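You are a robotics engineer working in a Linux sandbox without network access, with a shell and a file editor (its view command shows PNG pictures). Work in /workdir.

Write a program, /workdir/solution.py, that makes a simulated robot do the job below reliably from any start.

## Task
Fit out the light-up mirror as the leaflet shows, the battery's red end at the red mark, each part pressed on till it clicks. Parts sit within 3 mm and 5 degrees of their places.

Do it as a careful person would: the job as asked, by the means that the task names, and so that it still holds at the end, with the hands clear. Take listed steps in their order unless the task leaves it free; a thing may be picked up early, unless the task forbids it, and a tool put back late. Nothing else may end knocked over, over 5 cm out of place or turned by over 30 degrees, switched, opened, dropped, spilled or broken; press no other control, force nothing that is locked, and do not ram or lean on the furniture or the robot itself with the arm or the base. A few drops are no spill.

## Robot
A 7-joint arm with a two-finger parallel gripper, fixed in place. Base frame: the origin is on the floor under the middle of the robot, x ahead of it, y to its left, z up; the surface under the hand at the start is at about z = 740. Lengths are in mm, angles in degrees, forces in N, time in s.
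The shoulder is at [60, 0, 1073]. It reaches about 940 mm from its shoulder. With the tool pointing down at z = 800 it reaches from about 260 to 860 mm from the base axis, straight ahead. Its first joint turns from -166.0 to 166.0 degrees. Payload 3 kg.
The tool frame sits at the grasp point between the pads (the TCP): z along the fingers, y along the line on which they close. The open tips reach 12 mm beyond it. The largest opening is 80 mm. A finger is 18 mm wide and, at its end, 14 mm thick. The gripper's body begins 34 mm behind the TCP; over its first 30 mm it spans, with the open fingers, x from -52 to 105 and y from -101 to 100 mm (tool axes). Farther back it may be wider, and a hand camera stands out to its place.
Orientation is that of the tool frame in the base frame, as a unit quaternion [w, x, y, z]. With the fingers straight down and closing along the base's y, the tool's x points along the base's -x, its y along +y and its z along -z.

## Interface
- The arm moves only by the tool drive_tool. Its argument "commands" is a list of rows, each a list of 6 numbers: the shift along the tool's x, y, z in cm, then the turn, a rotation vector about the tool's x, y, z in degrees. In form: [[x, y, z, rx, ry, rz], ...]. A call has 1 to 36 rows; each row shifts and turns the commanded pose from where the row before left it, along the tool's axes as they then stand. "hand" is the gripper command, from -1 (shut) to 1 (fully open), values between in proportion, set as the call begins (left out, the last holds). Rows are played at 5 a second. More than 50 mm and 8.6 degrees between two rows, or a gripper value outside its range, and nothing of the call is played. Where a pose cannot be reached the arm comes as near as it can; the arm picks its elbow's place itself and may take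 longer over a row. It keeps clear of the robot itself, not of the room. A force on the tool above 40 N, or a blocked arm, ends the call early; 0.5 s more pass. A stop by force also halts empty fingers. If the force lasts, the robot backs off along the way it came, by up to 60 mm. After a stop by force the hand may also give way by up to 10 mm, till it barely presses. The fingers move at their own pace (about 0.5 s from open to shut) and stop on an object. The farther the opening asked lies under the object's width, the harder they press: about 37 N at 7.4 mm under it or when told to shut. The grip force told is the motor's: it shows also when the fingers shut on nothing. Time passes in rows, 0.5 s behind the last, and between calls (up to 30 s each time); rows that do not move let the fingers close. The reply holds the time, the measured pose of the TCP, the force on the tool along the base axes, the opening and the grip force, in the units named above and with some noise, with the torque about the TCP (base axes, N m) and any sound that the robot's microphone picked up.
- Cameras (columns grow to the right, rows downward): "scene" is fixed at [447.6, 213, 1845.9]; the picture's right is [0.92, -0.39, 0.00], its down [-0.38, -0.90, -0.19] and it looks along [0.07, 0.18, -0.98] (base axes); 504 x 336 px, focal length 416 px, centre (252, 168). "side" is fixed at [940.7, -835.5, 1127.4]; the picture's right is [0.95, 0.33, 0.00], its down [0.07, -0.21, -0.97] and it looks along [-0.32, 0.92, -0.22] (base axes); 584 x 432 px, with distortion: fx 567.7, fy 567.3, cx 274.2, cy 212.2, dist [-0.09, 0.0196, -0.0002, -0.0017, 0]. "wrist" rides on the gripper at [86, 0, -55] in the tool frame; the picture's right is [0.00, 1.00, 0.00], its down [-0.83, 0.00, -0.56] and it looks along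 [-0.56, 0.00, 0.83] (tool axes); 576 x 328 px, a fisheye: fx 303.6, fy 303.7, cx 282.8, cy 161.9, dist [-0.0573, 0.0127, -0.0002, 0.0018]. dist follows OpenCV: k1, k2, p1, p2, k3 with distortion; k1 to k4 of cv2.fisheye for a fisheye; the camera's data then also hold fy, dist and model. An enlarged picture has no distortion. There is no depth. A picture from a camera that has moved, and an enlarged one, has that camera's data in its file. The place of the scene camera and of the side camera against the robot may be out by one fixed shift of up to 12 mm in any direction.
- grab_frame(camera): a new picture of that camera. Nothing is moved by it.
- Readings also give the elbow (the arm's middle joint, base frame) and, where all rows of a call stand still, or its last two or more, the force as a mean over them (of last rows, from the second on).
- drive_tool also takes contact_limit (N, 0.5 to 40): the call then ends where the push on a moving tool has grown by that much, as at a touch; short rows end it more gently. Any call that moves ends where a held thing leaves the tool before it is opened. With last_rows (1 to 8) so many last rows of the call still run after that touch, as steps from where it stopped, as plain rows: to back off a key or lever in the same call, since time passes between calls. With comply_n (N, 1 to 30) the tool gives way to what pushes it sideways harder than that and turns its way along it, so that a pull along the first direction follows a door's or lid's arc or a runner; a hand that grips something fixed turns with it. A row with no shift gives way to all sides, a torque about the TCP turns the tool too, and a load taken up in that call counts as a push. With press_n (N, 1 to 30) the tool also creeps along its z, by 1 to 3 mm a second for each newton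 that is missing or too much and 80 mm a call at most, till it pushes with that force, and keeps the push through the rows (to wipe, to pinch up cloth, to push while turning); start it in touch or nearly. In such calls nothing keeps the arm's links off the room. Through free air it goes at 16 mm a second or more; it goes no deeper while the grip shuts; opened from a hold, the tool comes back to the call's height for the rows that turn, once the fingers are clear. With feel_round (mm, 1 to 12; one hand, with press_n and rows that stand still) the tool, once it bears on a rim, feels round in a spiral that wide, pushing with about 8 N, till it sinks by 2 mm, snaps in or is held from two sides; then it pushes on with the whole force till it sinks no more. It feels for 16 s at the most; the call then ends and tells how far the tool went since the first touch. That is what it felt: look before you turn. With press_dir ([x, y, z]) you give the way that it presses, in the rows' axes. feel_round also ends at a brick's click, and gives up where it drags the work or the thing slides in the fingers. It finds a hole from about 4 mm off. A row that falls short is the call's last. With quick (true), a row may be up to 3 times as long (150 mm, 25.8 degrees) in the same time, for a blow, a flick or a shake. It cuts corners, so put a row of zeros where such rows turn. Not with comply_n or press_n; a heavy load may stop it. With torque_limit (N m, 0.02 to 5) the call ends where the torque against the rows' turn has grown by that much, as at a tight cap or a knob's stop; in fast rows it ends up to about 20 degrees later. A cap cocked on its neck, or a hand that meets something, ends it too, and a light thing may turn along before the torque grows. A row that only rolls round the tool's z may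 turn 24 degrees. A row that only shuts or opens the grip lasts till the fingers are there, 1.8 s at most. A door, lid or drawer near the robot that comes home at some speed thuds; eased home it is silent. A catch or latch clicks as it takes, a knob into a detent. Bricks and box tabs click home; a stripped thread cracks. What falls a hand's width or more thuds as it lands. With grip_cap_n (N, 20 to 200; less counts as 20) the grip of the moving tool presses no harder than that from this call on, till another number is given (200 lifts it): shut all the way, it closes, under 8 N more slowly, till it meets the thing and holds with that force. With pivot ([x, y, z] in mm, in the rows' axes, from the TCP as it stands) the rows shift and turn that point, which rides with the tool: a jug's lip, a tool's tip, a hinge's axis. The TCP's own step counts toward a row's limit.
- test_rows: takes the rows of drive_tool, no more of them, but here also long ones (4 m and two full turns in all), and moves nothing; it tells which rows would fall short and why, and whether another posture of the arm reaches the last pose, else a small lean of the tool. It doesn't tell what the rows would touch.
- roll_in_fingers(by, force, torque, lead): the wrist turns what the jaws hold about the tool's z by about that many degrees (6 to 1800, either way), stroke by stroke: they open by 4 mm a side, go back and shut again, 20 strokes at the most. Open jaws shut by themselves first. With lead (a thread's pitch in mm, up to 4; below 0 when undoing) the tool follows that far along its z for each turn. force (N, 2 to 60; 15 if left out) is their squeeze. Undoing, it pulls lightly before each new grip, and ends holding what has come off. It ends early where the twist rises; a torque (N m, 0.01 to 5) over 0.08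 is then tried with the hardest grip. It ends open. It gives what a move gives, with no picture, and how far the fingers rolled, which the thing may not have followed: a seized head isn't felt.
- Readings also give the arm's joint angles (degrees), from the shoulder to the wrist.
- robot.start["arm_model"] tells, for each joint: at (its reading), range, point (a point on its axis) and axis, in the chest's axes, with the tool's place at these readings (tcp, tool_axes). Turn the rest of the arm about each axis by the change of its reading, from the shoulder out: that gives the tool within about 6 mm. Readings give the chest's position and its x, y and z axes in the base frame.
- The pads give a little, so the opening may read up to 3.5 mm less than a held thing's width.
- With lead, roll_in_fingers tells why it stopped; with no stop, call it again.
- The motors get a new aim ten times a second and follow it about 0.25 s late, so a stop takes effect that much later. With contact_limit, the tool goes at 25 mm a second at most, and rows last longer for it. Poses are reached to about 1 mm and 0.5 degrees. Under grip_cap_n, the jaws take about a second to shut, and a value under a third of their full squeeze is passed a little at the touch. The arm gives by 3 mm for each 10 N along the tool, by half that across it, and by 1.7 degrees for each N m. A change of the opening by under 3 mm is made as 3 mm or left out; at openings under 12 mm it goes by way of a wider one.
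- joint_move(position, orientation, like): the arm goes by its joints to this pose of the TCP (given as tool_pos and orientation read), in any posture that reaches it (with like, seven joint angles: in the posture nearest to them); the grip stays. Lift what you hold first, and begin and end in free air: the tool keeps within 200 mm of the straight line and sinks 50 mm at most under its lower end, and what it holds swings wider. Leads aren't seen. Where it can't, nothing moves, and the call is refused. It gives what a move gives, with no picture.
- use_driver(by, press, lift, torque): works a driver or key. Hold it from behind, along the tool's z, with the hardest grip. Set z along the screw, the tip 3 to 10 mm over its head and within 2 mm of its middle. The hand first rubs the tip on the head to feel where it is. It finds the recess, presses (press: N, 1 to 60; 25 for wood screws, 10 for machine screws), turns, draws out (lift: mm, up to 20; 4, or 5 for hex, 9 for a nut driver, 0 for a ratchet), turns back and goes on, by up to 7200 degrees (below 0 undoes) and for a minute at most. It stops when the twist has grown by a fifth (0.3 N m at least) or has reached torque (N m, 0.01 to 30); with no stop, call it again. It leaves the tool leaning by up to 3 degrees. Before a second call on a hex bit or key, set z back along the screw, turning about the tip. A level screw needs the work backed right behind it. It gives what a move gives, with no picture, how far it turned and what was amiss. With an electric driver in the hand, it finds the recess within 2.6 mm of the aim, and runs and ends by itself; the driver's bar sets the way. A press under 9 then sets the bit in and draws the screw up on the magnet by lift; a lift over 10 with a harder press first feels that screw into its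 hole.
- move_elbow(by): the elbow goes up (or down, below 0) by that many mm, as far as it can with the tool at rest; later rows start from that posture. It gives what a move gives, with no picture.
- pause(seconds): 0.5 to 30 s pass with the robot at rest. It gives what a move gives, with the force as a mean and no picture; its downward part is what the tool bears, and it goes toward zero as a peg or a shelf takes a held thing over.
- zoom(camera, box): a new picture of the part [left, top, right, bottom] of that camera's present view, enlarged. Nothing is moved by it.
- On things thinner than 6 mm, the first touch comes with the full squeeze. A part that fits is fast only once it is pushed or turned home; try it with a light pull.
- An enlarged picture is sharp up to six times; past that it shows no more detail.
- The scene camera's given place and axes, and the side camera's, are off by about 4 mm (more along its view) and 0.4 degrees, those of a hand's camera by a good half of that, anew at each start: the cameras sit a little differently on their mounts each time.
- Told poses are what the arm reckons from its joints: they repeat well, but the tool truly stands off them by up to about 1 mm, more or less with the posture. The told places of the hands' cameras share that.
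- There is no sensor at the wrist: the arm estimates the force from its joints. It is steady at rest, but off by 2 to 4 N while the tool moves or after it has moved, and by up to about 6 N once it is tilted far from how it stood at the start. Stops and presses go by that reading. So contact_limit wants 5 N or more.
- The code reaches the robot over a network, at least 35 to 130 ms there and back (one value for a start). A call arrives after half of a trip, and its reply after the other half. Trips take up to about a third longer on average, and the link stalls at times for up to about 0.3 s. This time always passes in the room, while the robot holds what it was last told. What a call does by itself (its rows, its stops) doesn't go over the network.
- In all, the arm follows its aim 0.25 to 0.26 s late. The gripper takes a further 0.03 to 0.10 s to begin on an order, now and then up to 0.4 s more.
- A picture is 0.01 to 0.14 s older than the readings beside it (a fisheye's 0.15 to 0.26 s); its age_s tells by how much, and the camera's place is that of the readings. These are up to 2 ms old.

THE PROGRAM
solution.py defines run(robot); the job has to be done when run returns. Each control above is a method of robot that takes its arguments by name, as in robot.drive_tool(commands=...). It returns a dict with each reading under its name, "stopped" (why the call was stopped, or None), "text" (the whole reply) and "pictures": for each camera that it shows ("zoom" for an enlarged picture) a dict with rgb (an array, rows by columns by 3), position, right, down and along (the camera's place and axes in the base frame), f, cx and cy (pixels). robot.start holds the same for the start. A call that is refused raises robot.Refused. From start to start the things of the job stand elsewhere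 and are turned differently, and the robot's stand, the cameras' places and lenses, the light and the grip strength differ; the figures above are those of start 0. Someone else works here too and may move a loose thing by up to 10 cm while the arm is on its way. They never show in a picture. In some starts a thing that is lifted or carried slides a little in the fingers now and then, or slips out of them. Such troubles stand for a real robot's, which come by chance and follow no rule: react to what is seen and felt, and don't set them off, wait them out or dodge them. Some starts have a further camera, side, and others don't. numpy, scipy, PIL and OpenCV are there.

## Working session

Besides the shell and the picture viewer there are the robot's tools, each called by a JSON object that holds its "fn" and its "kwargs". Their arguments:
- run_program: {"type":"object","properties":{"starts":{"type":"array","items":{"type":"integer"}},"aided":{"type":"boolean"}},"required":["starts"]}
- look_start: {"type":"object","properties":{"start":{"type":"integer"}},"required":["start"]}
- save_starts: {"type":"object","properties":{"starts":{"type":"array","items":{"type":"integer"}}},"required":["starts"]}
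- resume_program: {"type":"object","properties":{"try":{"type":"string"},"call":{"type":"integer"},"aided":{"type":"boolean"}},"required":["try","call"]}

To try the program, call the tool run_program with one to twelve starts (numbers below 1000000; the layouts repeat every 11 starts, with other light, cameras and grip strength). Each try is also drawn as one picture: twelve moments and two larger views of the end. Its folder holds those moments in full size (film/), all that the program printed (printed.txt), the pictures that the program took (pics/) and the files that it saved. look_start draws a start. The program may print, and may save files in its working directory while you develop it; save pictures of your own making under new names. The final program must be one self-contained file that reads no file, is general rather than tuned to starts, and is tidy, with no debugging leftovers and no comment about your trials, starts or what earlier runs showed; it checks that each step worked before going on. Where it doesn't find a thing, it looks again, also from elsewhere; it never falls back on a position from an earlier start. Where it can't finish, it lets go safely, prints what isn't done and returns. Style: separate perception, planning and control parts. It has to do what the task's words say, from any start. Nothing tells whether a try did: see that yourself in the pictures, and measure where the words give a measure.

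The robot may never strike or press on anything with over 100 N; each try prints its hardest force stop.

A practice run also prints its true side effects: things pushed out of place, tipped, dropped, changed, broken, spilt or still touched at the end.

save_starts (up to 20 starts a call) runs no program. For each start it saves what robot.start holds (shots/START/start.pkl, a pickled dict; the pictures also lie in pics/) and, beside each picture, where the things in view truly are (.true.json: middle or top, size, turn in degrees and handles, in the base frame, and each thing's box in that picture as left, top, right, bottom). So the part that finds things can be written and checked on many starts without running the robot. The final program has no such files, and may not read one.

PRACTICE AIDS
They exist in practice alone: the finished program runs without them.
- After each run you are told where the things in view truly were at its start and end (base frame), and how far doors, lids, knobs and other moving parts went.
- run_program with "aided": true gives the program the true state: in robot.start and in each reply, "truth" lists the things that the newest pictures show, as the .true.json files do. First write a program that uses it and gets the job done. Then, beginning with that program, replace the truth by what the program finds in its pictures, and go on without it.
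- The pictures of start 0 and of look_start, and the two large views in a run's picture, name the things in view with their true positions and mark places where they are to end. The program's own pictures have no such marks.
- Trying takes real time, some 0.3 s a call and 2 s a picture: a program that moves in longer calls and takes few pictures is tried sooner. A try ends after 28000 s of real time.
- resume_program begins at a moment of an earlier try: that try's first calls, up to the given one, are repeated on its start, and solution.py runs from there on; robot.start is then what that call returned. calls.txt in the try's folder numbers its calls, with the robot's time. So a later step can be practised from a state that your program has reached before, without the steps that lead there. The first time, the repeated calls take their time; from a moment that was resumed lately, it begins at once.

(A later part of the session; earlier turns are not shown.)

```bash
cd /workdir && cat src/10_geometry.py src/20_models.py
```

```text
"""Fits out the light-up mirror in the leaflet's order: lamps, globes, battery, cover, button, knob.

Sections: geometry, models of the things, perception, planning, control, and the job itself.
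Lengths are in mm, angles in degrees (joint angles in radians), forces in N, poses are 4 x 4.
"""
from copy import copy
from dataclasses import dataclass, field, replace
from functools import cache

import cv2
import numpy as np
from scipy import ndimage, optimize
from scipy.spatial import ConvexHull
from scipy.spatial.transform import Rotation, Slerp

# ======================================================================================
# Geometry
# ======================================================================================

X, Y, Z = np.eye(3)


def unit(v):
    v = np.asarray(v, float)
    return v / np.maximum(np.linalg.norm(v, axis=-1, keepdims=True), 1e-12)


def wrap(angle):
    return (angle + 180) % 360 - 180


def pose(axes=np.eye(3), origin=(0, 0, 0)):
    T = np.eye(4)
    T[:3, :3], T[:3, 3] = axes, origin
    return T


def shift(*origin):
    return pose(origin=origin)


def turn(axis, angle):
    return pose(Rotation.from_rotvec(axis * np.radians(angle)).as_matrix())


def screw(x):
    """The pose of a shift x[:3] and a rotation vector x[3:]."""
    return pose(Rotation.from_rotvec(np.radians(x[3:])).as_matrix(), x[:3])


def flat(x, y, z, yaw=0.0):
    """A level pose."""
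    c, s = np.cos(np.radians(yaw)), np.sin(np.radians(yaw))
    return np.array([[c, -s, 0, x], [s, c, 0, y], [0, 0, 1, z], [0, 0, 0, 1.0]])


def inverse(T):
    return pose(T[:3, :3].T, -T[:3, :3].T @ T[:3, 3])


def apply(T, points):
    return np.asarray(points, float) @ T[:3, :3].T + T[:3, 3]


def raised(T, height):
    return shift(0, 0, height) @ T


def bearing(v):
    return np.degrees(np.arctan2(v[..., 1], v[..., 0]))


def heading(angle):
    angle = np.radians(angle)
    return np.stack([np.cos(angle), np.sin(angle), 0 * angle], -1)


def angle_between(A, B):
    return np.degrees(np.arccos(np.clip((np.trace(A[:3, :3].T @ B[:3, :3]) - 1) / 2, -1, 1)))


def tool_pose(origin, yaw, pitch=0.0, roll=0.0):
    """Fingers down; the camera's side faces yaw, pitch lowers that side, roll lowers one finger."""
    return pose(Rotation.from_euler("ZYX", [yaw, pitch, roll + 180], degrees=True).as_matrix(), origin)


def yaw_of(tool):
    return bearing(tool[..., :3, 0])


def pitch_of(tool):
    return np.degrees(np.arctan2(-tool[..., 2, 0], np.linalg.norm(tool[..., 2, 1:3], axis=-1) * -np.sign(tool[..., 2, 2])))


def roll_of(tool):
    return np.degrees(np.arctan2(-tool[..., 2, 1], -tool[..., 2, 2]))


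def lattice(*axes):
    """Every combination of the axes' values, one in each row."""
    return np.stack(np.meshgrid(*axes, indexing="ij"), -1).reshape(-1, len(axes))


def spaced(low, high, step):
    return np.linspace(low, high, int(np.ceil(abs(high - low) / step)) + 1)


# ======================================================================================
# Models of the things and of the hand
# ======================================================================================

TABLE_TOP = 740.0

# Colour classes, as bits, so that a surface can allow several.
WOOD, WHITE, PINK, DARK, YELLOW, BLUE, RED = (1 << bit for bit in range(7))
GLARE, ANY = WHITE | YELLOW, 127


class Lathe:
    """A solid of revolution about z, from smooth runs of (radius, height) with their colours."""

    def __init__(self, *runs):
        profile, normals, paints = [], [], []
        for run, paint in runs:
            run = np.array(run, float)
            length = np.r_[0, np.cumsum(np.linalg.norm(np.diff(run, axis=0), axis=1))]
            at = spaced(0, length[-1], 1.2)
            profile.append(np.stack([np.interp(at, length, column) for column in run.T], 1))
            normals.append(unit(np.gradient(profile[-1], axis=0))[:, ::-1] * [1, -1])
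            paints += [paint] * len(at)
        self.creases = np.cumsum([len(run) for run in profile])[:-1] - 1
        profile, normals = np.vstack(profile), np.vstack(normals)
        self.radial = heading(np.linspace(0, 360, 73))
        self.mesh = profile[:, None, :1] * self.radial + profile[:, None, 1:] * Z
        self.mesh_normals = normals[:, None, :1] * self.radial + normals[:, None, 1:] * Z
        self.points, self.normals = self.mesh.reshape(-1, 3), self.mesh_normals.reshape(-1, 3)
        self.paints = np.repeat(paints, 73)
        self.areas = np.repeat(profile[:, 0], 73) * 0.1
        self.hull = self.points[ConvexHull(self.points).vertices]
        self.low = profile[:, 1].min() - 1
        corners = np.vstack([profile, profile[::-1] * [-1, 1]]) + [30, -self.low]
        section = cv2.fillPoly(np.zeros((600, 600), np.uint8), [np.rint(corners * 10).astype(np.int32)], 1)
        self.section = cv2.erode(section, np.ones((5, 5)))[:, 300:] > 0

    def contains(self, points):
        row = np.clip((points[..., 2] - self.low) * 10, 0, 599).astype(int)
        column = np.clip(np.hypot(points[..., 0], points[..., 1]) * 10, 0, 299).astype(int)
        return self.section[row, column]

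    def edges(self, eye):
        """Points on the outline and the creases seen from the eye, and their tangents."""
        facing = ((eye - self.mesh) * self.mesh_normals).sum(-1)
        smooth = np.setdiff1d(np.arange(len(facing) - 1), self.creases)
        points, tangents = [], []
        for a, b in ((np.s_[:, :-1], np.s_[:, 1:]), (smooth, smooth + 1)):
            flips = facing[a] * facing[b] < 0
            w = (facing[a][flips] / (facing[a][flips] - facing[b][flips]))[:, None]
            points.append(self.mesh[a][flips] * (1 - w) + self.mesh[b][flips] * w)
            normals = self.mesh_normals[a][flips] * (1 - w) + self.mesh_normals[b][flips] * w
            tangents.append(np.cross(normals, eye - points[-1]))
        for i in self.creases:
            seen = (np.maximum(facing[i], facing[i + 1]) > 0)[:-1:2]
            points.append(self.mesh[i, :-1:2][seen])
            tangents.append(np.cross(Z, self.radial[:-1:2][seen]))
        points, tangents = np.vstack(points), unit(np.vstack(tangents))
        sight = points[:, None] + unit(eye - points)[:, None] * np.arange(0.6, 45, 1.2)[:, None]
        seen = ~self.contains(sight).any(1)
        return points[seen], tangents[seen]


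class Block:
    """A box between two corners; with no height it is a rectangle drawn on a surface."""

    def __init__(self, low, high, paint=lambda points: ANY, step=1.5):
        bounds = np.array([low, high], float).T
        self.hull = lattice(*bounds)
        ticks = [spaced(*pair, step) for pair in bounds]
        points, normals, lines = [], [], []
        for i, j, k in ((0, 1, 2), (1, 2, 0), (2, 0, 1)):
            for side in (0, 1):
                points.append(lattice(*[[bounds[n, side]] if n == i else ticks[n] for n in range(3)]))
                normals += [np.eye(3)[i] * (2 * side - 1)] * len(points[-1])
                for other in (0, 1) if low[2] < high[2] else (1,) if j == 2 else (0, 1):
                    if low[2] == high[2] and i == 2 and side == 0:
                        continue
                    for along in ticks[k][1:-1]:
                        point = np.empty(3)
                        point[[i, j, k]] = bounds[i, side], bounds[j, other], along
                        lines.append([point, np.eye(3)[k], normals[-1], np.eye(3)[j] * (2 * other - 1)])
        self.points, self.normals, self.lines = np.vstack(points), np.array(normals), np.array(lines)
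        self.paints = np.broadcast_to(paint(self.points), len(self.points))
        self.areas = np.full(len(self.points), step ** 2)

    def edges(self, eye):
        points, tangents = self.lines[:, 0], self.lines[:, 1]
        seen = (np.einsum("ik,ijk->ij", eye - points, self.lines[:, 2:]) > 0).any(1)
        return points[seen], tangents[seen]


def arc(radius, centre, first, last):
    return (np.array(centre) + radius * heading(np.linspace(first, last, 40))[:, :2]).tolist()


def faceted(profile, paint):
    """Runs for a Lathe with a crease at every corner of the profile."""
    return [(pair, paint) for pair in zip(profile, profile[1:])]


def slab(length, width, height, paint=lambda points: ANY, step=1.5):
    return Block((-length / 2, -width / 2, 0), (length / 2, width / 2, height), paint, step)


def resting(shape, *turns):
    """The pose of a shape that is turned and then stands on z = 0, its middle over the origin."""
    T = np.linalg.multi_dot([np.eye(4), np.eye(4), *turns])
    middle = apply(T, (shape.hull.min(0) + shape.hull.max(0)) / 2)
    return shift(-middle[0], -middle[1], -apply(T, shape.hull)[:, 2].min()) @ T


@dataclass(eq=False)
class Kind:
    """A sort of thing. Its z points up once it is fitted."""
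    name: str
    shape: object
    colour: int               # its main colour class
    breadth: tuple            # least and greatest radius of that colour's patch, seen from above
    rests: list               # ways it lies on a level surface, the usual ones first
    grip: float = 0.0         # height on its z at which the pads take it
    seats: list = field(default_factory=list)   # its places, in the frame's axes
    spins: tuple = tuple(range(0, 360, 15))     # turns about its z that leave it the same
    entry: float = 0.0        # how far over its place it first meets the frame
    head: object = None       # what shows of it once it is fitted, if not all of it

    def __post_init__(self):
        self.head = self.head or self.shape
        self.rests = [resting(self.shape, *turns) for turns in self.rests]
        self.size = np.ptp(self.shape.hull, axis=0)
        self.middle = self.shape.hull.min(0) + self.size / 2
        self.round = isinstance(self.shape, Lathe)
        widest = self.shape.hull[np.abs(self.shape.hull[:, 1]) > 0.49 * self.size[1], 2]
        self.waist = (widest.min() + widest.max()) / 2


UPRIGHT, INVERTED, LYING = [], [turn(X, 180)], [turn(Y, 90)]
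ON_A_SIDE = [[turn(X, 90)], [turn(X, -90)]]
SOCKETS = [(-116, 100), (-39, 100), (39, 100), (116, 100), (-116, 27), (116, 27), (-116, -46), (116, -46)]
BAY, ON_PIN, DIM_PIN, RED_MARK = (0, -100), (-105, -100), (105, -100), (42, -100)
DECK = 26.0   # height of the frame's top
METAL = ANY & ~YELLOW

LAMP_PIN = faceted([(0, -10), (3.35, -10), (4.35, -9), (4.35, 0)], METAL)
LAMP_HEAD = [*faceted([(4.35, 0), (8, 0), (8, 5)], WHITE | PINK | DARK),
             ([(7.9, 5), *arc(4, (3.9, 14), 0, 90), (0, 18)], YELLOW)]
LAMP = Kind(
    "lamp", Lathe(*LAMP_PIN, *LAMP_HEAD), YELLOW, (4, 11.5), [LYING], grip=14.5,
    seats=[(*at, DECK + 12) for at in SOCKETS], entry=10, head=Lathe(*LAMP_HEAD))
GLOBE = Kind(
    "globe",
    Lathe(*faceted([(12, -16), (12, -26), (15, -26)], WHITE | DARK | PINK),
          ([(15, -26), *arc(19.4, (0, 0), -39.4, 90)], WHITE)),
    WHITE, (12, 24), [[turn(Y, 85.5)], UPRIGHT], grip=0, seats=[(*at, DECK + 26) for at in SOCKETS], entry=30)
GLOBE.rests[0][2, 3] -= 0.9   # it lies on a facet
BATTERY = Kind(
    "battery", slab(53.5, 27.6, 22, lambda points: np.where(points[:, 0] > 16.7, RED, BLUE | DARK | WHITE)),
    BLUE, (6, 22), [UPRIGHT, *ON_A_SIDE, INVERTED], grip=22, seats=[(*BAY, DECK - 9)], spins=(0,), entry=9,
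    head=Block((-26.75, -13.8, 9), (26.75, 13.8, 22)))
COVER = Kind(
    "cover", slab(61, 35, 17.7, lambda points: DARK | WHITE),
    DARK, (8, 26), [UPRIGHT, *ON_A_SIDE, INVERTED], grip=16, seats=[(*BAY, DECK)], spins=(0, 180), entry=14)
BUTTON = Kind(
    "button", Lathe(*faceted([(0, 0), (9, 0), (9, 13), (8, 14), (0, 14)], DARK)),
    DARK, (5, 13), [UPRIGHT, LYING, INVERTED], grip=14, seats=[(*ON_PIN, DECK)], entry=10)
KNOB = Kind(
    "knob", Lathe(*faceted([(0, 0), (11.85, 0), (11.85, 15), (10.85, 16), (0, 16)], YELLOW)),
    YELLOW, (7, 17), [UPRIGHT, LYING, INVERTED], grip=16, seats=[(*DIM_PIN, DECK)], entry=12)
PARTS = [LAMP, GLOBE, BATTERY, COVER, BUTTON, KNOB]


def frame_paint(points):
    to_socket = np.linalg.norm(points[:, None, :2] - np.array(SOCKETS), axis=-1).min(1)
    inner = (np.abs(points[:, :2] - [0, -20]) < [135, 105]).all(1)
    return np.where(inner | (to_socket < 25), ANY, WHITE | PINK)


FRAME = Kind("frame", slab(296, 266, DECK, frame_paint, 2.5), ANY & ~WOOD, (90, 170), [UPRIGHT], spins=(0, 90, 180, 270))
RACK = Kind("rack", slab(172, 88, 15, lambda points: DARK, 2.5), DARK, (30, 55), [UPRIGHT], spins=(0, 180))
LEAFLET = Kind("leaflet", slab(420, 297, 0, lambda points: ANY & ~WOOD, 2.5), ANY & ~WOOD, (55, 220),
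               [[turn(X, 60)]], spins=(0,))

SOCKET = Lathe(*faceted([(11.5, 0), (11.5, 11), (10.5, 12), (5.75, 12), (4.75, 11), (4.75, 0)], YELLOW))
FITTINGS = [(SOCKET, shift(*at, DECK)) for at in SOCKETS] + [
    (Lathe(*faceted([(3, 0), (3, height - 1), (2, height), (0, height)], METAL)), shift(*at, DECK))
    for at, height in ((ON_PIN, 10), (DIM_PIN, 12))]
MARKINGS = [(slab(176, 138, 0), shift(0, 3, DECK + 0.4)), (slab(170, 132, 0), shift(0, 3, DECK + 1.2)),
            (slab(55.2, 29.5, 0), shift(*BAY, DECK - 0.4)), (slab(9.6, 17.6, 0), shift(*RED_MARK, DECK))]


@dataclass(eq=False)
class Thing:
    kind: Kind
    pose: np.ndarray

    @property
    def middle(self):
        return apply(self.pose, self.kind.middle)

    @property
    def solid(self):
        return self.kind.shape, self.pose

    @property
    def hull(self):
        return apply(self.pose, self.kind.shape.hull)

    @property
    def rest(self):
        """Which of its kind's ways of lying it is in."""
        axes = slice(2, 3) if self.kind.round else slice(0, 3)
        return int(np.argmin([np.linalg.norm((rest - self.pose)[2, axes]) for rest in self.kind.rests]))

    @property
    def stands_round(self):
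        return self.kind.round and abs(self.pose[2, 2]) > 0.9

    def settled(self, floor):
        """The thing as it comes to rest on a level floor."""
        lying = self.kind.rests[self.rest]
        rolls = self.kind.round and not self.stands_round
        ahead = self.pose[:3, 2] if rolls else (self.pose @ inverse(lying))[:3, 0]
        return Thing(self.kind, flat(*self.middle[:2], floor, bearing(ahead)) @ lying)


@dataclass
class Layout:
    """What is known of the table and the things on it."""
    table: np.ndarray
    frame: Thing = None
    rack: Thing = None
    leaflet: Thing = None
    clutter: np.ndarray = field(default_factory=lambda: np.empty((0, 3)))
    loose: list = field(default_factory=list)
    fitted: list = field(default_factory=list)   # (kind, seat) of each part that has clicked home

    def empty_seats(self, kind):
        return [seat for seat in kind.seats if (kind, seat) not in self.fitted]

    def seated(self, kind, seat):
        return Thing(kind, self.frame.pose @ shift(*seat))

    def on_frame(self):
        """The fitted parts that show, as solids in the frame's axes."""
        return list({seat[:2]: (kind.head, shift(*seat)) for kind, seat in self.fitted}.values())

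    def inset(self, points):
        """How far points lie inside the table's edge."""
        sides = ConvexHull(self.table[:, :2]).equations
        return -(points[..., :2] @ sides[:, :2].T + sides[:, 2]).max(-1)


PAD_CENTRE = 3.0   # along the tool's z
FINGER = Block((-9, 0, -34), (9, 14, 12), step=3.5).points
GRIPPER_BODY = np.vstack([
    Block((-20, -101, -50), (20, 101, -34), step=9).points,
    Block((-31, -101, -107), (31, 101, -50), step=14).points,
    Block((-52, -30, -84), (-20, 30, -46), step=8).points,
    Block((20, -15, -100), (100, 15, -72), step=10).points,
    apply(shift(86, 0, -57.6) @ turn(Y, -34), Block((-13, -13, -24), (13, 13, 0), step=6.5).points),
    Block((-44, -40, -160), (44, 40, -107), step=14).points,
    Block((-88, -25, -140), (88, 25, -112), step=12).points])


def fingers(gap):
    """Points on each of the two fingers, in the tool's axes."""
    x, y, z = FINGER.T
    return [np.c_[x, side * (gap / 2 + y * np.interp(z, [-24, 12], [26 / 14, 1])), z] for side in (-1, 1)]


def hand(gap):
    return np.vstack([*fingers(gap), GRIPPER_BODY])
```

```bash
cd /workdir && cat src/31_camera.py src/32_edges.py src/34_closeups.py
```

```text
# ======================================================================================
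# Perception
# ======================================================================================


class Camera:
    """A picture with the place and the lens it was taken with."""

    def __init__(self, data):
        self.rgb = data["rgb"]
        axes = Rotation.from_matrix(np.array([data["right"], data["down"], data["along"]]).T)
        self.pose = pose(axes.as_matrix(), data["position"])
        self.focal = np.array([data["f"], data.get("fy", data["f"])], float)
        self.centre = np.array([data["cx"], data["cy"]], float)
        self.fisheye = data["dist"] if data.get("model") == "fisheye" else None
        self._tone = None

    @property
    def eye(self):
        return self.pose[:3, 3]

    @property
    def size(self):
        return np.array(self.rgb.shape[1::-1])

    @property
    def tone(self):
        if self._tone is None:
            self._tone = cv2.GaussianBlur(self.rgb.astype(np.float32), (0, 0), 0.8)
        return self._tone

    def depth(self, points):
        return (points - self.eye) @ self.pose[:3, 2]

    def scale_at(self, points):
        """Pixels per mm."""
        return self.focal[0] / self.depth(points)

    def project(self, points):
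        local = (np.asarray(points, float) - self.eye) @ self.pose[:3, :3]
        if self.fisheye is None:
            return local[..., :2] / np.maximum(local[..., 2:], 1) * self.focal + self.centre
        off_axis = np.arctan2(np.linalg.norm(local[..., :2], axis=-1), local[..., 2])
        bent = off_axis * np.polyval([*self.fisheye[::-1], 1], off_axis ** 2)
        return unit(local[..., :2]) * bent[..., None] * self.focal + self.centre

    def hit(self, pixels, height):
        """Where the rays of pixels meet a level plane (pictures without distortion)."""
        xy = (np.asarray(pixels, float) - self.centre) / self.focal
        rays = xy @ self.pose[:3, :2].T + self.pose[:3, 2]
        return self.eye + rays * ((height - self.eye[2]) / np.minimum(rays[..., 2:], -1e-3))

    def shows(self, points, border=4):
        pixels = self.project(points)
        return ((pixels > border) & (pixels < self.size - border)).all(-1) & (self.depth(points) > 10)


def sample(image, pixels):
    """The image's values at pixel positions; pixel centres lie at halves."""
    where = (pixels.reshape(len(pixels), -1, 2) - 0.5).astype(np.float32)
    values = cv2.remap(image, where, None, cv2.INTER_LINEAR, borderMode=cv2.BORDER_REPLICATE)
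    return values.reshape(pixels.shape[:-1] + image.shape[2:])


def stitch(whole, tiles, zoom):
    """One large picture from enlarged parts of a camera's view, matched in exposure."""
    large = copy(whole)
    large.focal, large.centre, large._tone = whole.focal * zoom, whole.centre * zoom, None
    size = np.rint(whole.size * zoom).astype(int)
    large.rgb = cv2.resize(whole.rgb, tuple(size), interpolation=cv2.INTER_LINEAR)
    for tile in tiles:
        scale = large.focal / tile.focal
        offset = large.centre - 0.5 - (tile.centre - 0.5) * scale
        warp = np.c_[np.diag(scale), offset]
        pixels = lattice(*[np.linspace(4, n - 4, 40) for n in tile.size])
        there = sample(whole.tone, (pixels * scale + offset) / zoom)
        gain = np.median((there + 1) / (sample(tile.tone, pixels) + 1), axis=0)
        matched = (tile.rgb * gain).clip(0, 255).astype(np.uint8)
        cv2.warpAffine(matched, warp, tuple(size), large.rgb, cv2.INTER_LINEAR, cv2.BORDER_TRANSPARENT)
    return large


def silhouette(camera, points):
    """The convex outline of points in the picture."""
    return cv2.convexHull(np.rint(camera.project(points) - 0.5).clip(-9999, 9999).astype(np.int32))


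def visible_edges(camera, solids, blockers=()):
    """The solids' edges that the picture shows; each solid is a shape and its pose.

    Solids hide those behind them, and blockers (clouds of points) hide everything.
    """
    width, height = camera.size
    hidden = np.zeros((height, width), np.uint8)
    for cloud in blockers:
        outline = silhouette(camera, cloud[camera.depth(cloud) > 5])
        cv2.polylines(cv2.fillConvexPoly(hidden, outline, 1), [outline], True, 1, 9)
    found = [np.empty((0, 6))]
    for shape, T in sorted(solids, key=lambda solid: draw_order(camera, *solid)):
        hull = apply(T, shape.hull)
        if isinstance(shape, Lathe) and not camera.shows(hull).any():
            continue
        points, tangents = shape.edges(apply(inverse(T), camera.eye))
        edges = np.hstack([apply(T, points), tangents @ T[:3, :3].T])
        edges = edges[camera.shows(edges[:, :3])]
        columns, rows = camera.project(edges[:, :3]).astype(int).T
        found.append(edges[hidden[rows, columns] == 0])
        if np.ptp(shape.hull[:, 2]) > 0 and (camera.depth(hull) > 5).all():
            cv2.fillConvexPoly(hidden, silhouette(camera, hull), 1)
    return np.hsplit(np.vstack(found), 2)


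def draw_order(camera, shape, T):
    """Near things first, then what is drawn on the frame, then the frame's body."""
    layer = 2 if shape is FRAME.shape else int(np.ptp(shape.hull[:, 2]) == 0)
    return layer, np.linalg.norm(apply(T, shape.hull.mean(0)) - camera.eye)


class Probe:
    """The picture's contrast across a model's edges, up to reach pixels on either side."""

    def __init__(self, camera, points, tangents, reach):
        self.pixels = camera.project(points)
        along = unit(camera.project(points + 0.1 * tangents) - self.pixels)
        self.across, self.reach = along[:, ::-1] * [1, -1], int(reach) + 2
        steps = np.arange(-self.reach - 1, self.reach + 2)[:, None, None]
        where = (self.pixels[:, None, None] + self.across[:, None, None] * steps
                 + along[:, None, None] * np.array([-1.5, 0, 1.5])[:, None])
        profile = sample(camera.tone, where).mean(2)
        self.slope = np.linalg.norm(profile[:, 2:] - profile[:, :-2], axis=-1)
        self.contrast = self.slope / (profile[:, 1:-1].mean(-1) + 25)

    def normal_part(self, rates):
        return np.einsum("ik,ikd->id", self.across, rates)

    def votes(self, offsets, blur):
        """For each row of offsets, how much edge lies there."""
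        strength = self.contrast / (self.contrast + 0.15)
        strength -= ndimage.minimum_filter1d(strength, 9, axis=1)
        strength = ndimage.maximum_filter1d(strength, 2 * int(blur) + 1, axis=1)
        strength = ndimage.gaussian_filter1d(strength, 0.6 * blur, axis=1)
        strength[:, [0, -1]] = strength.mean()
        columns = np.rint(offsets + self.reach).astype(int).clip(0, 2 * self.reach)
        return strength[np.arange(len(strength)), columns].sum(1)

    def nearest(self):
        """The offset of the nearest clear edge at each point, and that edge's contrast."""
        slope, rows = self.slope, np.arange(len(self.slope))
        peaks = (slope[:, 1:-1] >= slope[:, :-2]) & (slope[:, 1:-1] > slope[:, 2:])
        contrast, offsets = self.contrast[:, 1:-1] * peaks, np.arange(1 - self.reach, self.reach)
        best = (contrast / (contrast + 0.15) * np.exp(-0.5 * (offsets / (0.35 * self.reach)) ** 2)).argmax(1)
        before, at, after = (slope[rows, best + k] for k in range(3))
        fraction = 0.5 * (before - after) / np.minimum(before - 2 * at + after, -1e-6)
        return offsets[best] + fraction.clip(-1, 1), contrast[rows, best]


def robust_step(jacobian, offsets, contrast, span):
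    """The change that brings a model's edges onto the picture's."""
    change = np.zeros(jacobian.shape[1])
    for _ in range(8):
        weights = (contrast / (contrast + 0.1)) ** 2 / (1 + (offsets - jacobian @ change) ** 2)
        change = np.linalg.solve((jacobian.T * weights) @ jacobian + np.diag(4 / span ** 2),
                                 (jacobian.T * weights) @ offsets)
    return change


def edge_rates(camera, solids, motion, x, blockers):
    """The visible edges after motion(x), their tangents, and how fast their pixels move with x."""
    moved = motion(x)
    points, tangents = visible_edges(camera, [(shape, moved @ T) for shape, T in solids], blockers)
    nudged = [camera.project(apply(motion(x + step) @ inverse(moved), points)) for step in 0.02 * np.eye(len(x))]
    return points, tangents, (np.stack(nudged, -1) - camera.project(points)[..., None]) / 0.02


def fit_edges(camera, solids, motion, span, blockers=(), rounds=3):
    """Finds how solids have moved: the x, each within its span, for which motion(x) fits best.

    Returns x and its quality, the share of the visible edges that the picture bears out.
    """
    span = np.array(span, float)
    x, quality, count = np.zeros(len(span)), 0.0, {2: 21, 3: 13, 4: 9, 5: 7, 6: 5}[len(span)]
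    grid = lattice(*[np.linspace(-1, 1, count)] * len(span))
    for stage in range(rounds + 2):
        points, tangents, rates = edge_rates(camera, solids, motion, x, blockers)
        if len(points) < 12:
            return x, 0.0
        if stage < rounds:
            points, tangents, rates = (rows[::len(rates) // 500 + 1] for rows in (points, tangents, rates))
            window = span * 0.4 ** stage
            reach = np.percentile((np.linalg.norm(rates, axis=1) * window).sum(1), 80)
            probe = Probe(camera, points, tangents, np.clip(reach, 4, 120))
            jacobian = probe.normal_part(rates)
            blur = max(1.0, np.median(np.abs(jacobian * window).sum(1)) / (count - 1))
            x = x + window * grid[probe.votes((grid * window) @ jacobian.T, blur).argmax()]
        else:
            probe = Probe(camera, points, tangents, 4)
            jacobian, (offsets, contrast) = probe.normal_part(rates), probe.nearest()
            change = robust_step(jacobian, offsets, contrast, span)
            tolerance = np.clip(0.3 * camera.scale_at(points), 1.6, 2.2)
            x, quality = x + change, np.mean((np.abs(offsets - jacobian @ change) < tolerance) & (contrast > 0.05))
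    return x, quality


def tempered(x, jacobian, spread):
    """Draws x towards zero in the ways that edges tell poorly; a clear change loosens that pull."""
    information, believed = 64 * jacobian.T @ jacobian / max(len(jacobian), 1), 0 * x
    for _ in range(4):
        variance = spread ** 2 * (1 + np.mean((believed / spread) ** 2))
        believed = np.linalg.solve(information + np.diag(1 / variance), information @ x)
    return believed


def track(camera, solids, motion, spread, reach, blockers):
    """Like fit_edges for solids that are usually off by the spread, and now and then by up to the reach."""
    def fit(start, rounds):
        x, quality = fit_edges(camera, solids, lambda x: motion(start + x), 4 * spread, blockers, rounds)
        return start + x, quality

    spread = np.array(spread, float)
    x, quality = fit(0 * spread, 3)
    if quality < 0.7:
        starts = lattice(*[spaced(-far, far, 6 * near) for near, far in zip(spread, reach)])
        other, better = max((fit(start, 2) for start in starts), key=lambda entry: entry[1])
        x = other if better > quality + 0.08 else x
    x, quality = fit(x, 2)
    points, tangents, rates = edge_rates(camera, solids, motion, x, blockers)
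    if len(points):
        x = tempered(x, Probe(camera, points, tangents, 1).normal_part(rates) / camera.scale_at(points)[:, None], spread)
    return x, quality


def sliding(thing):
    """A thing's motion on its surface: a shift and, unless it makes no difference, a turn."""
    centre = shift(*thing.middle)
    return lambda x: centre @ flat(x[0], x[1], 0, *x[2:]) @ inverse(centre)


def solids_of(thing, fitted=()):
    """The solids that a thing shows; for the frame, with the parts fitted to it."""
    if thing.kind is not FRAME:
        return [thing.solid]
    return [thing.solid] + [(shape, thing.pose @ T) for shape, T in [*FITTINGS, *MARKINGS, *fitted]]


def locate(camera, thing, reach, swing, blockers=(), fitted=(), rounds=3):
    """The thing where its edges are seen, within reach and swing of where it is thought to be."""
    span = [reach, reach] if thing.stands_round else [reach, reach, swing]
    x, quality = fit_edges(camera, solids_of(thing, fitted), sliding(thing), span, blockers, rounds)
    return Thing(thing.kind, sliding(thing)(x) @ thing.pose), quality


def about(point, motion):
    """The motion, with its turns taken about the point."""
    return lambda x: shift(*point) @ motion(x) @ shift(*-point)


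def red_end_ahead(camera, battery):
    """Whether the battery's red end is where its pose has it."""
    ends = battery.middle + np.outer([22, -22], battery.pose[:3, 0]) + 10 * Z
    red, _, blue = sample(camera.tone, camera.project(ends[:, None] + lattice(*[[-2, 0, 2]] * 2, [0]))).mean(1).T
    return red[0] / (blue[0] + 8) > red[1] / (blue[1] + 8)


def examine(camera, part, blockers):
    """The part as a close picture shows it, however it lies, and how well the picture bears that out."""
    kind, tried = part.kind, [either_way(camera, part, 9, 25, blockers)]
    if tried[0][1] < 0.7:
        spot = [*part.middle[:2], (part.pose @ inverse(kind.rests[part.rest]))[2, 3]]
        for rest in kind.rests[:3]:
            yaws = [0] if Thing(kind, rest).stands_round else range(0, 360 if len(kind.spins) > 2 else 180, 45)
            for yaw in yaws:
                other, quality = locate(camera, Thing(kind, flat(*spot, yaw) @ rest), 12, 25, blockers)
                tried.append((other, quality - 0.03 - 0.04 * (other.rest > 0)))
    found, quality = max(tried, key=lambda entry: entry[1])
    if kind is BATTERY and not red_end_ahead(camera, found):
        found = reversed_part(found)
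    return found, quality


def track_frame(camera, layout, near, blockers):
    """The frame's pose as seen from close by, most exact near a point, and the fit's quality."""
    motion = about(near, lambda x: flat(*x))
    x, quality = track(camera, solids_of(layout.frame, layout.on_frame()), motion, [0.8, 0.8, 0.35, 0.2], [4, 4, 0, 1.2], blockers)
    return motion(x) @ layout.frame.pose, quality


def track_held(camera, part, tool, gap):
    """Where a part sits between the pads, along which it can slide and turn, and the fit's quality."""
    centre, blockers = pose(tool[:3, :3], part.middle), [apply(tool, finger) for finger in fingers(gap)]

    def motion(x):
        return centre @ screw([*x[:3], 0, x[3], 0]) @ inverse(centre)

    x, quality = track(camera, [part.solid], motion, [0.6, 0.4, 0.6, 1.5], [7, 0, 7, 27], blockers)
    return motion(x) @ part.pose, quality


def seat_offset(camera, part, blockers):
    """How a part stands off its seat, into which it may be only partly sunk, and the fit's quality."""
    play = part.kind.entry / 2
    x, quality = track(camera, [(part.kind.head, part.pose)], lambda x: shift(*x + play * Z), [0.6, 0.6, 1.5],
                       [0, 0, play], blockers)
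    return x + play * Z, quality


def frame_marks(camera, frame, blockers):
    """Points of the frame, in its own axes, and the pixels at which a picture shows them; else None."""
    rough, _ = locate(camera, frame, 25, 4, blockers, rounds=4)
    motion = about(rough.middle, screw)
    x, quality = fit_edges(camera, solids_of(rough), motion, [2, 2, 4, 0.7, 0.7, 0.5], blockers, rounds=2)
    seen = Thing(FRAME, motion(x) @ rough.pose)
    points = visible_edges(camera, solids_of(seen), blockers)[0][::12]
    return (apply(inverse(seen.pose), points), camera.project(points)) if quality > 0.45 else None


def solve_mounting(sightings, frame, mount):
    """The error in the hand camera's told place, the frame, and the worst picture's misfit in pixels.

    Each sighting holds the tool's pose, the camera, and the frame's marks with their pixels.
    """
    def unpack(x):
        return mount @ screw(x[:6]) @ inverse(mount), sliding(frame)(x[6:]) @ frame.pose

    def misses(x):
        error, T = unpack(x)
        return [camera.project(apply(tool @ inverse(error) @ inverse(tool) @ T, points)) - pixels
                for tool, camera, points, pixels in sightings]

    def residuals(x):
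        return np.r_[np.concatenate([miss.ravel() / len(miss) ** 0.5 for miss in misses(x)]), x[:3] / 6, x[3:6]]

    x = optimize.least_squares(residuals, np.zeros(9)).x
    error, T = unpack(x)
    return error, Thing(FRAME, T), max(np.sqrt((miss ** 2).mean()) for miss in misses(x))


def solve_scene(camera, frame, rough):
    """The change of the scene camera's pose that makes it see the frame where that truly is."""
    motion = about(rough.middle, lambda x: flat(*x))
    x, _ = fit_edges(camera, solids_of(rough), motion, [6, 6, 18, 1], rounds=4)
    return frame.pose @ inverse(motion(x) @ rough.pose)
```

```bash
cd /workdir && cat src/33_survey.py; cat dev/hooks.py
```

```text
def filled(mask):
    return ndimage.binary_fill_holes(mask)


def opened(mask, size):
    return cv2.morphologyEx(mask.astype(np.uint8), cv2.MORPH_OPEN, np.ones((size, size))) > 0


def widened(mask, size):
    return cv2.dilate(mask.astype(np.uint8), np.ones((2 * int(size) + 1,) * 2)) > 0


def find_table(camera):
    """Points all over the table, which is the hull of the large warm-coloured areas."""
    red, _, blue = np.moveaxis(np.log(camera.tone + 8), -1, 0)
    warm = cv2.threshold(np.clip((red - blue) * 250, 0, 255).astype(np.uint8), 0, 1, cv2.THRESH_OTSU)[1]
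    labels, _ = ndimage.label(opened(warm, 5))
    areas = np.bincount(labels.ravel(), minlength=2)[1:]
    wood = np.isin(labels, 1 + np.flatnonzero(areas >= 0.25 * areas.max()))
    top = cv2.fillConvexPoly(np.zeros_like(warm), cv2.convexHull(cv2.findNonZero(wood.astype(np.uint8))), 1)
    return camera.hit(np.argwhere(top[::3, ::3])[:, ::-1] * 3 + 0.5, TABLE_TOP)


class View:
    """A picture of the table from above, sorted into colour classes by comparison with the wood."""

    def __init__(self, camera, table, blockers=()):
        self.camera = camera
        self.scale = camera.scale_at(camera.hit(camera.size / 2, TABLE_TOP))
        self.table = self.cover(table).astype(np.uint8)
        self.clear = self.table > 0
        for cloud in blockers:
            self.clear &= ~self.cover(cloud)
        red, green, blue = np.moveaxis(np.log(camera.tone + 8), -1, 0)
        wood = np.abs(red - blue - np.percentile((red - blue)[self.clear], 80)) < 0.2
        u, v, light = (band - np.median(band[wood & self.clear]) for band in (red - green, green - blue, green))
        self.redness = u - 0.55 * v
        self.classes = np.select(
            [self.redness > 0.25, (v - 1.8 * u > 0.22) & (v > -0.12), u + v < -0.85, u + v > -0.29,
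             (camera.tone[..., :2] > 235).all(-1), light > 0.28],
            [RED, YELLOW, BLUE, WOOD, GLARE, WHITE], DARK).astype(np.uint8)

    def cover(self, points):
        """The pixels that a convex cloud of points covers."""
        mask, points = np.zeros(self.camera.size[::-1], np.uint8), points[self.camera.depth(points) > 20]
        return (cv2.fillConvexPoly(mask, silhouette(self.camera, points), 1) if len(points) else mask) > 0

    def at(self, points, image=None):
        """The classes seen at points, or another image's values; 0 outside the picture."""
        image = self.classes if image is None else image
        pixels = np.floor(self.camera.project(points)).astype(int)
        inside = pixels.clip(0, self.camera.size - 1)
        return image[inside[..., 1], inside[..., 0]] * (inside == pixels).all(-1)

    def learn_frame(self, frame):
        """Sets the frame's own tint apart from white, so that a globe on it stands out."""
        pale = self.cover(frame.hull) & (self.classes == WHITE)
        if pale.any():
            tint = cv2.GaussianBlur(self.redness, (0, 0), 1.5)
            self.classes[pale & (tint > np.median(tint[pale]) - 0.035)] = PINK

    def patches(self, kind, allowed):
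        """Pixels at the middles of patches that have the kind's colour and breadth."""
        mask = cv2.morphologyEx((self.classes & kind.colour > 0).astype(np.uint8), cv2.MORPH_CLOSE, np.ones((3, 3)))
        mask = (filled(mask & self.table) if kind.breadth[1] > 20 else mask) & allowed
        coarse = max(1, int(kind.breadth[0] * self.scale / 5))
        radius = cv2.distanceTransform(np.pad(mask[::coarse, ::coarse], 1).astype(np.uint8), cv2.DIST_L2, 5)
        radius = radius[1:-1, 1:-1] * coarse / self.scale
        spread = kind.breadth[0] * self.scale / coarse
        smooth = cv2.GaussianBlur(radius, (0, 0), spread)
        peaks = (smooth == ndimage.maximum_filter(smooth, 2 * int(spread) + 3))
        return np.argwhere(peaks & (radius > kind.breadth[0]) & (radius < kind.breadth[1]))[:, ::-1] * coarse + 0.5

    def likeness(self, thing, shifts):
        """How well the colours in and round the thing match it, for each of the shifts."""
        shape, camera = thing.kind.shape, self.camera
        facing = (unit(apply(inverse(thing.pose), camera.eye) - shape.points) * shape.normals).sum(1)
        area = np.cumsum(shape.areas * facing.clip(0) * (facing > 0.25) * (shape.paints != ANY))
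        chosen = np.searchsorted(area, (np.arange(151) + 0.5) / 151 * area[-1])
        seen = self.at(apply(thing.pose, shape.points[chosen]) + shifts[:, None])
        inside = np.where(seen == 0, 0.7, seen & shape.paints[chosen] > 0).mean(1)
        outline = camera.project(apply(thing.pose, shape.hull[::len(shape.hull) // 150 + 1]))
        outline = outline[ConvexHull(outline).vertices]
        outline = np.vstack([outline, outline[:1]])
        length = np.r_[0, np.cumsum(np.linalg.norm(np.diff(outline, axis=0), axis=1))]
        ring = np.stack([np.interp(np.linspace(0, length[-1], 60), length, line) for line in outline.T], 1)
        ring += unit(ring - ring.mean(0)) * self.scale * (2 + 0.04 * thing.kind.size.max())
        ring = camera.hit(ring, thing.middle[2]) + shifts[:, None]
        spill = (self.at(ring) & thing.kind.colour > 0) & (self.at(ring, self.table) > 0)
        return inside - 0.6 * spill.mean(1)

    def match(self, kind, rest, spot, yaws):
        """The best likeness of the kind lying near the spot, and the thing that gives it."""
        reach, swing = 0.35 * kind.size.max(), 180 / len(yaws)
        for _ in range(3):
            shifts = lattice(*[np.linspace(-reach, reach, 7)] * 2, [0])
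            scores = np.array([self.likeness(Thing(kind, flat(*spot, yaw) @ rest), shifts) for yaw in yaws])
            row, column = np.unravel_index(scores.argmax(), scores.shape)
            spot, yaw = spot + shifts[column], yaws[row]
            yaws = yaw + swing * np.linspace(-1, 1, 5) if len(yaws) > 1 else yaws
            reach, swing = reach / 3, swing / 2
        return scores.max(), Thing(kind, flat(*spot, yaw) @ rest)

    def candidates(self, kind, allowed, surface=lambda pixel: TABLE_TOP):
        """Where the kind seems to lie, likeliest first."""
        found = []
        for pixel in self.patches(kind, allowed):
            for rest in kind.rests:
                floor = surface(pixel)
                spot = np.r_[self.camera.hit(pixel, floor + apply(rest, kind.middle)[2])[:2], floor]
                period = 180 if len(kind.spins) in (2, 4) else 360
                yaws = [0] if Thing(kind, rest).stands_round else np.arange(0, period, period / 16)
                found.append(self.match(kind, rest, spot, yaws))
        return sorted(found, key=lambda entry: -entry[0])


def find_frame(view, fitted):
    """The frame, told from its likenesses and turned the right way by its edges; else None."""
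    tried = []
    for _, rough in view.candidates(FRAME, view.clear)[:3]:
        for spin in FRAME.spins:
            tried.append(locate(view.camera, Thing(FRAME, rough.pose @ turn(Z, spin)), 24, 8, fitted=fitted, rounds=4))
    frame, quality = max(tried, key=lambda entry: entry[1], default=(None, 0))
    return frame if quality > 0.45 else None


def find_rack(view, allowed):
    for likeness, rough in view.candidates(RACK, allowed)[:1]:
        if likeness > 0.7:
            return locate(view.camera, rough, 8, 5)[0]
    return None


def find_leaflet(view, allowed):
    """The leaning sheet whose foot, laid along a side of the largest pale patch, covers it best."""
    labels, count = ndimage.label(opened(filled((view.classes != WOOD) & allowed), int(50 * view.scale)))
    if not count:
        return None
    patch = labels == 1 + np.argmax(ndimage.sum(view.classes == WHITE, labels, range(1, count + 1)))
    outline = cv2.convexHull(cv2.findNonZero(patch.astype(np.uint8)))
    corners = view.camera.hit(cv2.approxPolyDP(outline, 8 * view.scale, True)[:, 0], TABLE_TOP)
    tried = []
    for a, b in zip(corners, np.roll(corners, 1, axis=0)):
        yaw = bearing(b - a) + 180 * (np.cross(b - a, corners.mean(0) - a)[2] < 0)
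        for along in np.linspace(-0.5, 0.5, 5) * (LEAFLET.size[0] - np.linalg.norm(b - a)):
            sheet = Thing(LEAFLET, flat(*(a + b) / 2, yaw) @ shift(along, 0, 0) @ LEAFLET.rests[0])
            sheet.pose = shift(*sheet.middle - apply(sheet.pose, [0, -LEAFLET.size[1] / 2, 0])) @ sheet.pose
            sheet.pose[2, 3] = TABLE_TOP + LEAFLET.rests[0][2, 3]
            covered = view.cover(sheet.hull) & allowed
            tried.append(((covered & patch).sum() / (covered | patch).sum(), sheet))
    share, sheet = max(tried, key=lambda entry: entry[0])
    return locate(view.camera, sheet, 30, 6, rounds=4)[0] if share > 0.55 else None


def floor_under(point, platforms):
    """The height of the frame or the rack if the point is over one of them, else the table's."""
    for thing in platforms:
        if (np.abs(apply(inverse(thing.pose), point)[:2]) < thing.kind.size[:2] / 2).all():
            return thing.pose[2, 3] + thing.kind.size[2]
    return TABLE_TOP


def reversed_part(part):
    """The part turned end for end about its widest place."""
    centre = shift(*apply(part.pose, Z * part.kind.waist))
    return Thing(part.kind, centre @ turn(Z, 180) @ inverse(centre) @ part.pose)


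def either_way(camera, part, reach, swing, blockers=(), rounds=3):
    """Like locate, but a round part that lies on its side may also point the other way."""
    tried = [locate(camera, part, reach, swing, blockers, rounds=rounds)]
    if part.kind.round and not part.stands_round:
        other, quality = locate(camera, reversed_part(tried[0][0]), 3, 15, blockers, rounds=rounds)
        tried.append((other, quality - 0.04))
    return max(tried, key=lambda entry: entry[1])


def find_parts(view, wanted, allowed, platforms, refuted=()):
    """The loose parts in view, at most as many of each kind as are wanted.

    Refuted parts are earlier sightings that a closer look did not bear out.
    """
    def surface(pixel):
        return floor_under(view.camera.hit(pixel, TABLE_TOP + DECK + 10), platforms)

    tried = []
    for kind in PARTS:
        for likeness, rough in view.candidates(kind, allowed, surface) if wanted[kind] else ():
            if likeness > 0.55:
                part, quality = either_way(view.camera, rough, 3, 12, rounds=2)
                doubt = sum(other.kind is kind and overlap(part, other) for other in refuted)
                tried.append((likeness + 0.7 * quality + 0.2 * (part.rest == 0) - 0.25 * doubt, part))
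    parts = []
    for score, part in sorted(tried, key=lambda entry: -entry[0]):
        more = sum(other.kind is part.kind for other in parts) < wanted[part.kind]
        if score > 1.05 and more and not any(overlap(part, other) for other in parts):
            parts.append(part)
    return parts


def overlap(part, other):
    return np.linalg.norm(part.middle - other.middle) < 0.42 * (part.kind.size.min() + other.kind.size.min())


def find_clutter(view, allowed):
    """Points over whatever else stands on the table; what is broad or runs off it counts as tall."""
    labels, _ = ndimage.label(opened((view.classes != WOOD) & allowed, int(9 * view.scale) + 1))
    at_the_edge = widened(view.table == 0, 20 * view.scale) & opened(labels > 0, int(22 * view.scale))
    broad = np.isin(labels, labels[at_the_edge | opened(labels > 0, int(45 * view.scale))])
    pixels = np.argwhere(labels[::2, ::2]) * 2
    points = view.camera.hit(pixels[:, ::-1], TABLE_TOP)
    return points + np.where(broad[tuple(pixels.T)], 330, 45)[:, None] * Z


def sight_parts(view, layout, refuted):
    """The loose parts that a view shows; the frame and the rack are searched for those still missing."""
    platforms = [thing for thing in (layout.frame, layout.rack) if thing]
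    view.learn_frame(layout.frame)
    allowed = view.clear & ~view.cover(layout.leaflet.hull) if layout.leaflet else view.clear
    raised_area = np.any([view.cover(thing.hull) for thing in platforms], 0)
    wanted = {kind: len(layout.empty_seats(kind)) for kind in PARTS}
    for shape, T in FITTINGS + layout.on_frame():
        allowed = allowed & ~view.cover(apply(layout.frame.pose @ T, shape.hull))
    parts = find_parts(view, wanted, allowed & ~raised_area, platforms, refuted)
    for part in parts:
        wanted[part.kind] -= 1
    more = find_parts(view, wanted, allowed & raised_area, platforms, refuted)
    return parts + [part for part in more if not any(overlap(part, other) for other in parts)]


def read_layout(view, layout, refuted):
    """Brings the layout up to date with a view of the whole table; False if it shows no frame."""
    frame = find_frame(view, layout.on_frame())
    if frame is None:
        return False
    if layout.frame is None or np.abs(frame.hull - layout.frame.hull).max() > 3:
        layout.frame = frame
    allowed = view.clear & ~view.cover(frame.hull)
    layout.leaflet = find_leaflet(view, allowed) or layout.leaflet
    layout.rack = find_rack(view, allowed) or layout.rack
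    layout.loose = sight_parts(view, layout, refuted)
    for thing in (layout.leaflet, layout.rack, *layout.loose, *(layout.seated(*entry) for entry in layout.fitted)):
        allowed = allowed & ~view.cover(thing.hull) if thing else allowed
    layout.clutter = find_clutter(view, ~widened(~allowed, 3 * view.scale))
    return True


# ---- development hooks ----
import pickle, time, traceback
_LOG, _J = [], {}
def _t(): return _J['job'].arm.state.get('time_s')
def _r(v, n=1): return np.round(np.asarray(v, float), n).tolist()
def _keep(tag, camera, **kw):
    job = _J['job']
    _LOG.append(dict(tag=tag, t=_t(), jpg=cv2.imencode('.jpg', camera.rgb[..., ::-1], [cv2.IMWRITE_JPEG_QUALITY, 96])[1], pose=camera.pose.copy(), focal=camera.focal, centre=camera.centre,
                     tool=job.arm.tool, q_arm=job.arm.posture, gap=job.arm.gap, frame=None if job.layout.frame is None else job.layout.frame.pose.copy(), fitted=[(k.name, s) for k, s in job.layout.fitted], **kw))
    return len(_LOG) - 1
def _wrap(name, after):
    f = globals()[name]
    def g(*a, **k):
        r = f(*a, **k); after(r, *a, **k); return r
    globals()[name] = g
def _delta(A, B, axes, at):
    D = A @ inverse(B)
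    return _r((apply(D, at) - at) @ axes), _r(Rotation.from_matrix(D[:3, :3]).as_rotvec(degrees=True) @ axes)
_wrap('examine', lambda r, c, p, b, *a: print('  #%d examine' % _keep('examine', c, kind=p.kind.name, prior=p.pose, found=r[0].pose, q=r[1]), p.kind.name, r[0].rest, _r(r[0].middle[:2]), 'moved', _r(r[0].middle - p.middle), round(angle_between(p.pose, r[0].pose)), 'q%.2f' % r[1]))
def _lvl(): return flat(0, 0, 0, yaw_of(_J['job'].arm.tool))[:3, :3]
_wrap('track_frame', lambda r, c, l, n, b, *a: print('  #%d frame' % _keep('frame', c, near=n, blockers=b, found=r[0], q=r[1]), *_delta(r[0], l.frame.pose, _lvl(), n), 'q%.2f' % r[1]))
_wrap('track_held', lambda r, c, p, tool, gap, *a: print('  #%d held' % _keep('held', c, kind=p.kind.name, prior=p.pose, found=r[0], q=r[1]), *_delta(r[0], p.pose, _lvl(), p.middle), 'q%.2f' % r[1]))
_wrap('seat_offset', lambda r, c, p, b: print('  #%d sits' % _keep('sits', c, kind=p.kind.name, prior=p.pose, found=shift(*r[0]) @ p.pose, q=r[1]), _r(r[0] @ _lvl()), 'q%.2f' % r[1]))
_wrap('frame_marks', lambda r, c, f, b: print('  #%d marks' % _keep('marks', c, blockers=b), r is not None))
_wrap('solve_mounting', lambda r, *a: print('  mount', _r(r[0][:3, 3], 2), _r(Rotation.from_matrix(r[0][:3, :3]).as_rotvec(degrees=True), 2), 'frame', _r(r[1].middle), round(yaw_of(r[1].pose), 2), 'misfit %.2f' % r[2]))
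_wrap('solve_scene', lambda r, c, f, g: print('  scene', *_delta(r, np.eye(4), np.eye(3), f.middle)))
_wrap('read_layout', lambda r, v, l, *a: print('  #%d survey' % _keep('survey', v.camera, table=l.table, things=[(t.kind.name, t.pose) for t in (l.frame, l.leaflet, l.rack, *l.loose) if t]), r, [sum(p.kind is k for p in l.loose) for k in PARTS], 'odd', [(p.kind.name, p.rest) for p in l.loose if p.rest], _r(l.frame.middle) if l.frame else None))
def _method(cls, name, before=None, after=None):
    f = getattr(cls, name)
    def g(self, *a, **k):
        if before: before(self, *a, **k)
        r = f(self, *a, **k)
        if after: after(self, r, *a, **k)
        return r
    setattr(cls, name, g)
def _drove(self, r, rows, **o):
    s = self.state; goal = _J.get('goal')
    if s['stopped'] or s.get('heard') or 'feel_round' in o or (goal is not None and 'contact_limit' in o):
        where = _r((self.tool[:3, 3] - goal[:3, 3]) @ _lvl()) if goal is not None else s['tool_pos']
        stop = s['stopped'] or ''
        print('    ', {k: round(v, 1) for k, v in o.items()}, where, 'F', s['wrist_force'], 'gap', s['finger_gap'], s.get('heard') or '', 'stop' if 'contact_limit' in o and 'force' in stop and 'passed its limit' not in stop else stop[:200])
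_method(Arm, 'drive', after=_drove)
_method(Job, '__init__', before=lambda self, robot: _J.update(job=self))
_method(Job, 'pick', before=lambda self, m: (_J.update(goal=None), print('t%.0f pick' % _t(), m.part.kind.name, _r(m.part.middle[:2], 0), 'pitch %.0f gap %.0f cost %.1f ->' % (pitch_of(m.pick), m.gap, m.cost), m.seat or _r(m.put[:2, 3], 0))), after=lambda self, r, m: print('   gap', self.arm.gap, self.arm.state['grip_force']))
_method(Job, 'line_up', before=lambda self, m: _J.update(goal=None), after=lambda self, r, m: _J.update(goal=r))
_method(Job, 'let_go', before=lambda self: _J.update(goal=None))
_method(Job, 'fit', after=lambda self, r, m: _J.update(goal=None))
_method(Job, 'poke', before=lambda self, *a: print('  POKE'))
def _routed(self, r, *a):
    if r is None:
        print('  NOROUTE', len(_LOG), _r(np.degrees(a[1]), 0), _r(a[0][:3, 3], 0), _r(a[2][:3, 3], 0))
        L = self.layout
        _LOG.append(dict(tag='noroute', args=a, table=L.table, frame=L.frame.pose, clutter=L.clutter, tool=a[0], fitted=[(k.name, s) for k, s in L.fitted], things=[(t.kind.name, t.pose) for t in (L.frame, L.leaflet, L.rack, *L.loose) if t]))
_method(Planner, 'route', after=_routed)
_run = run
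def run(robot):
    t0 = time.time(); c0 = time.process_time()
    try:
        _run(robot)
    except Exception:
        traceback.print_exc(); print(traceback.format_exc())
    finally:
        pickle.dump(_LOG, open('log.pkl', 'wb'))
        print(' ' * 2500 + '\nEND fitted', len(_J['job'].layout.fitted), 'sim %.0f real %.0f cpu %.0f' % (_t(), time.time() - t0, time.process_time() - c0))
```

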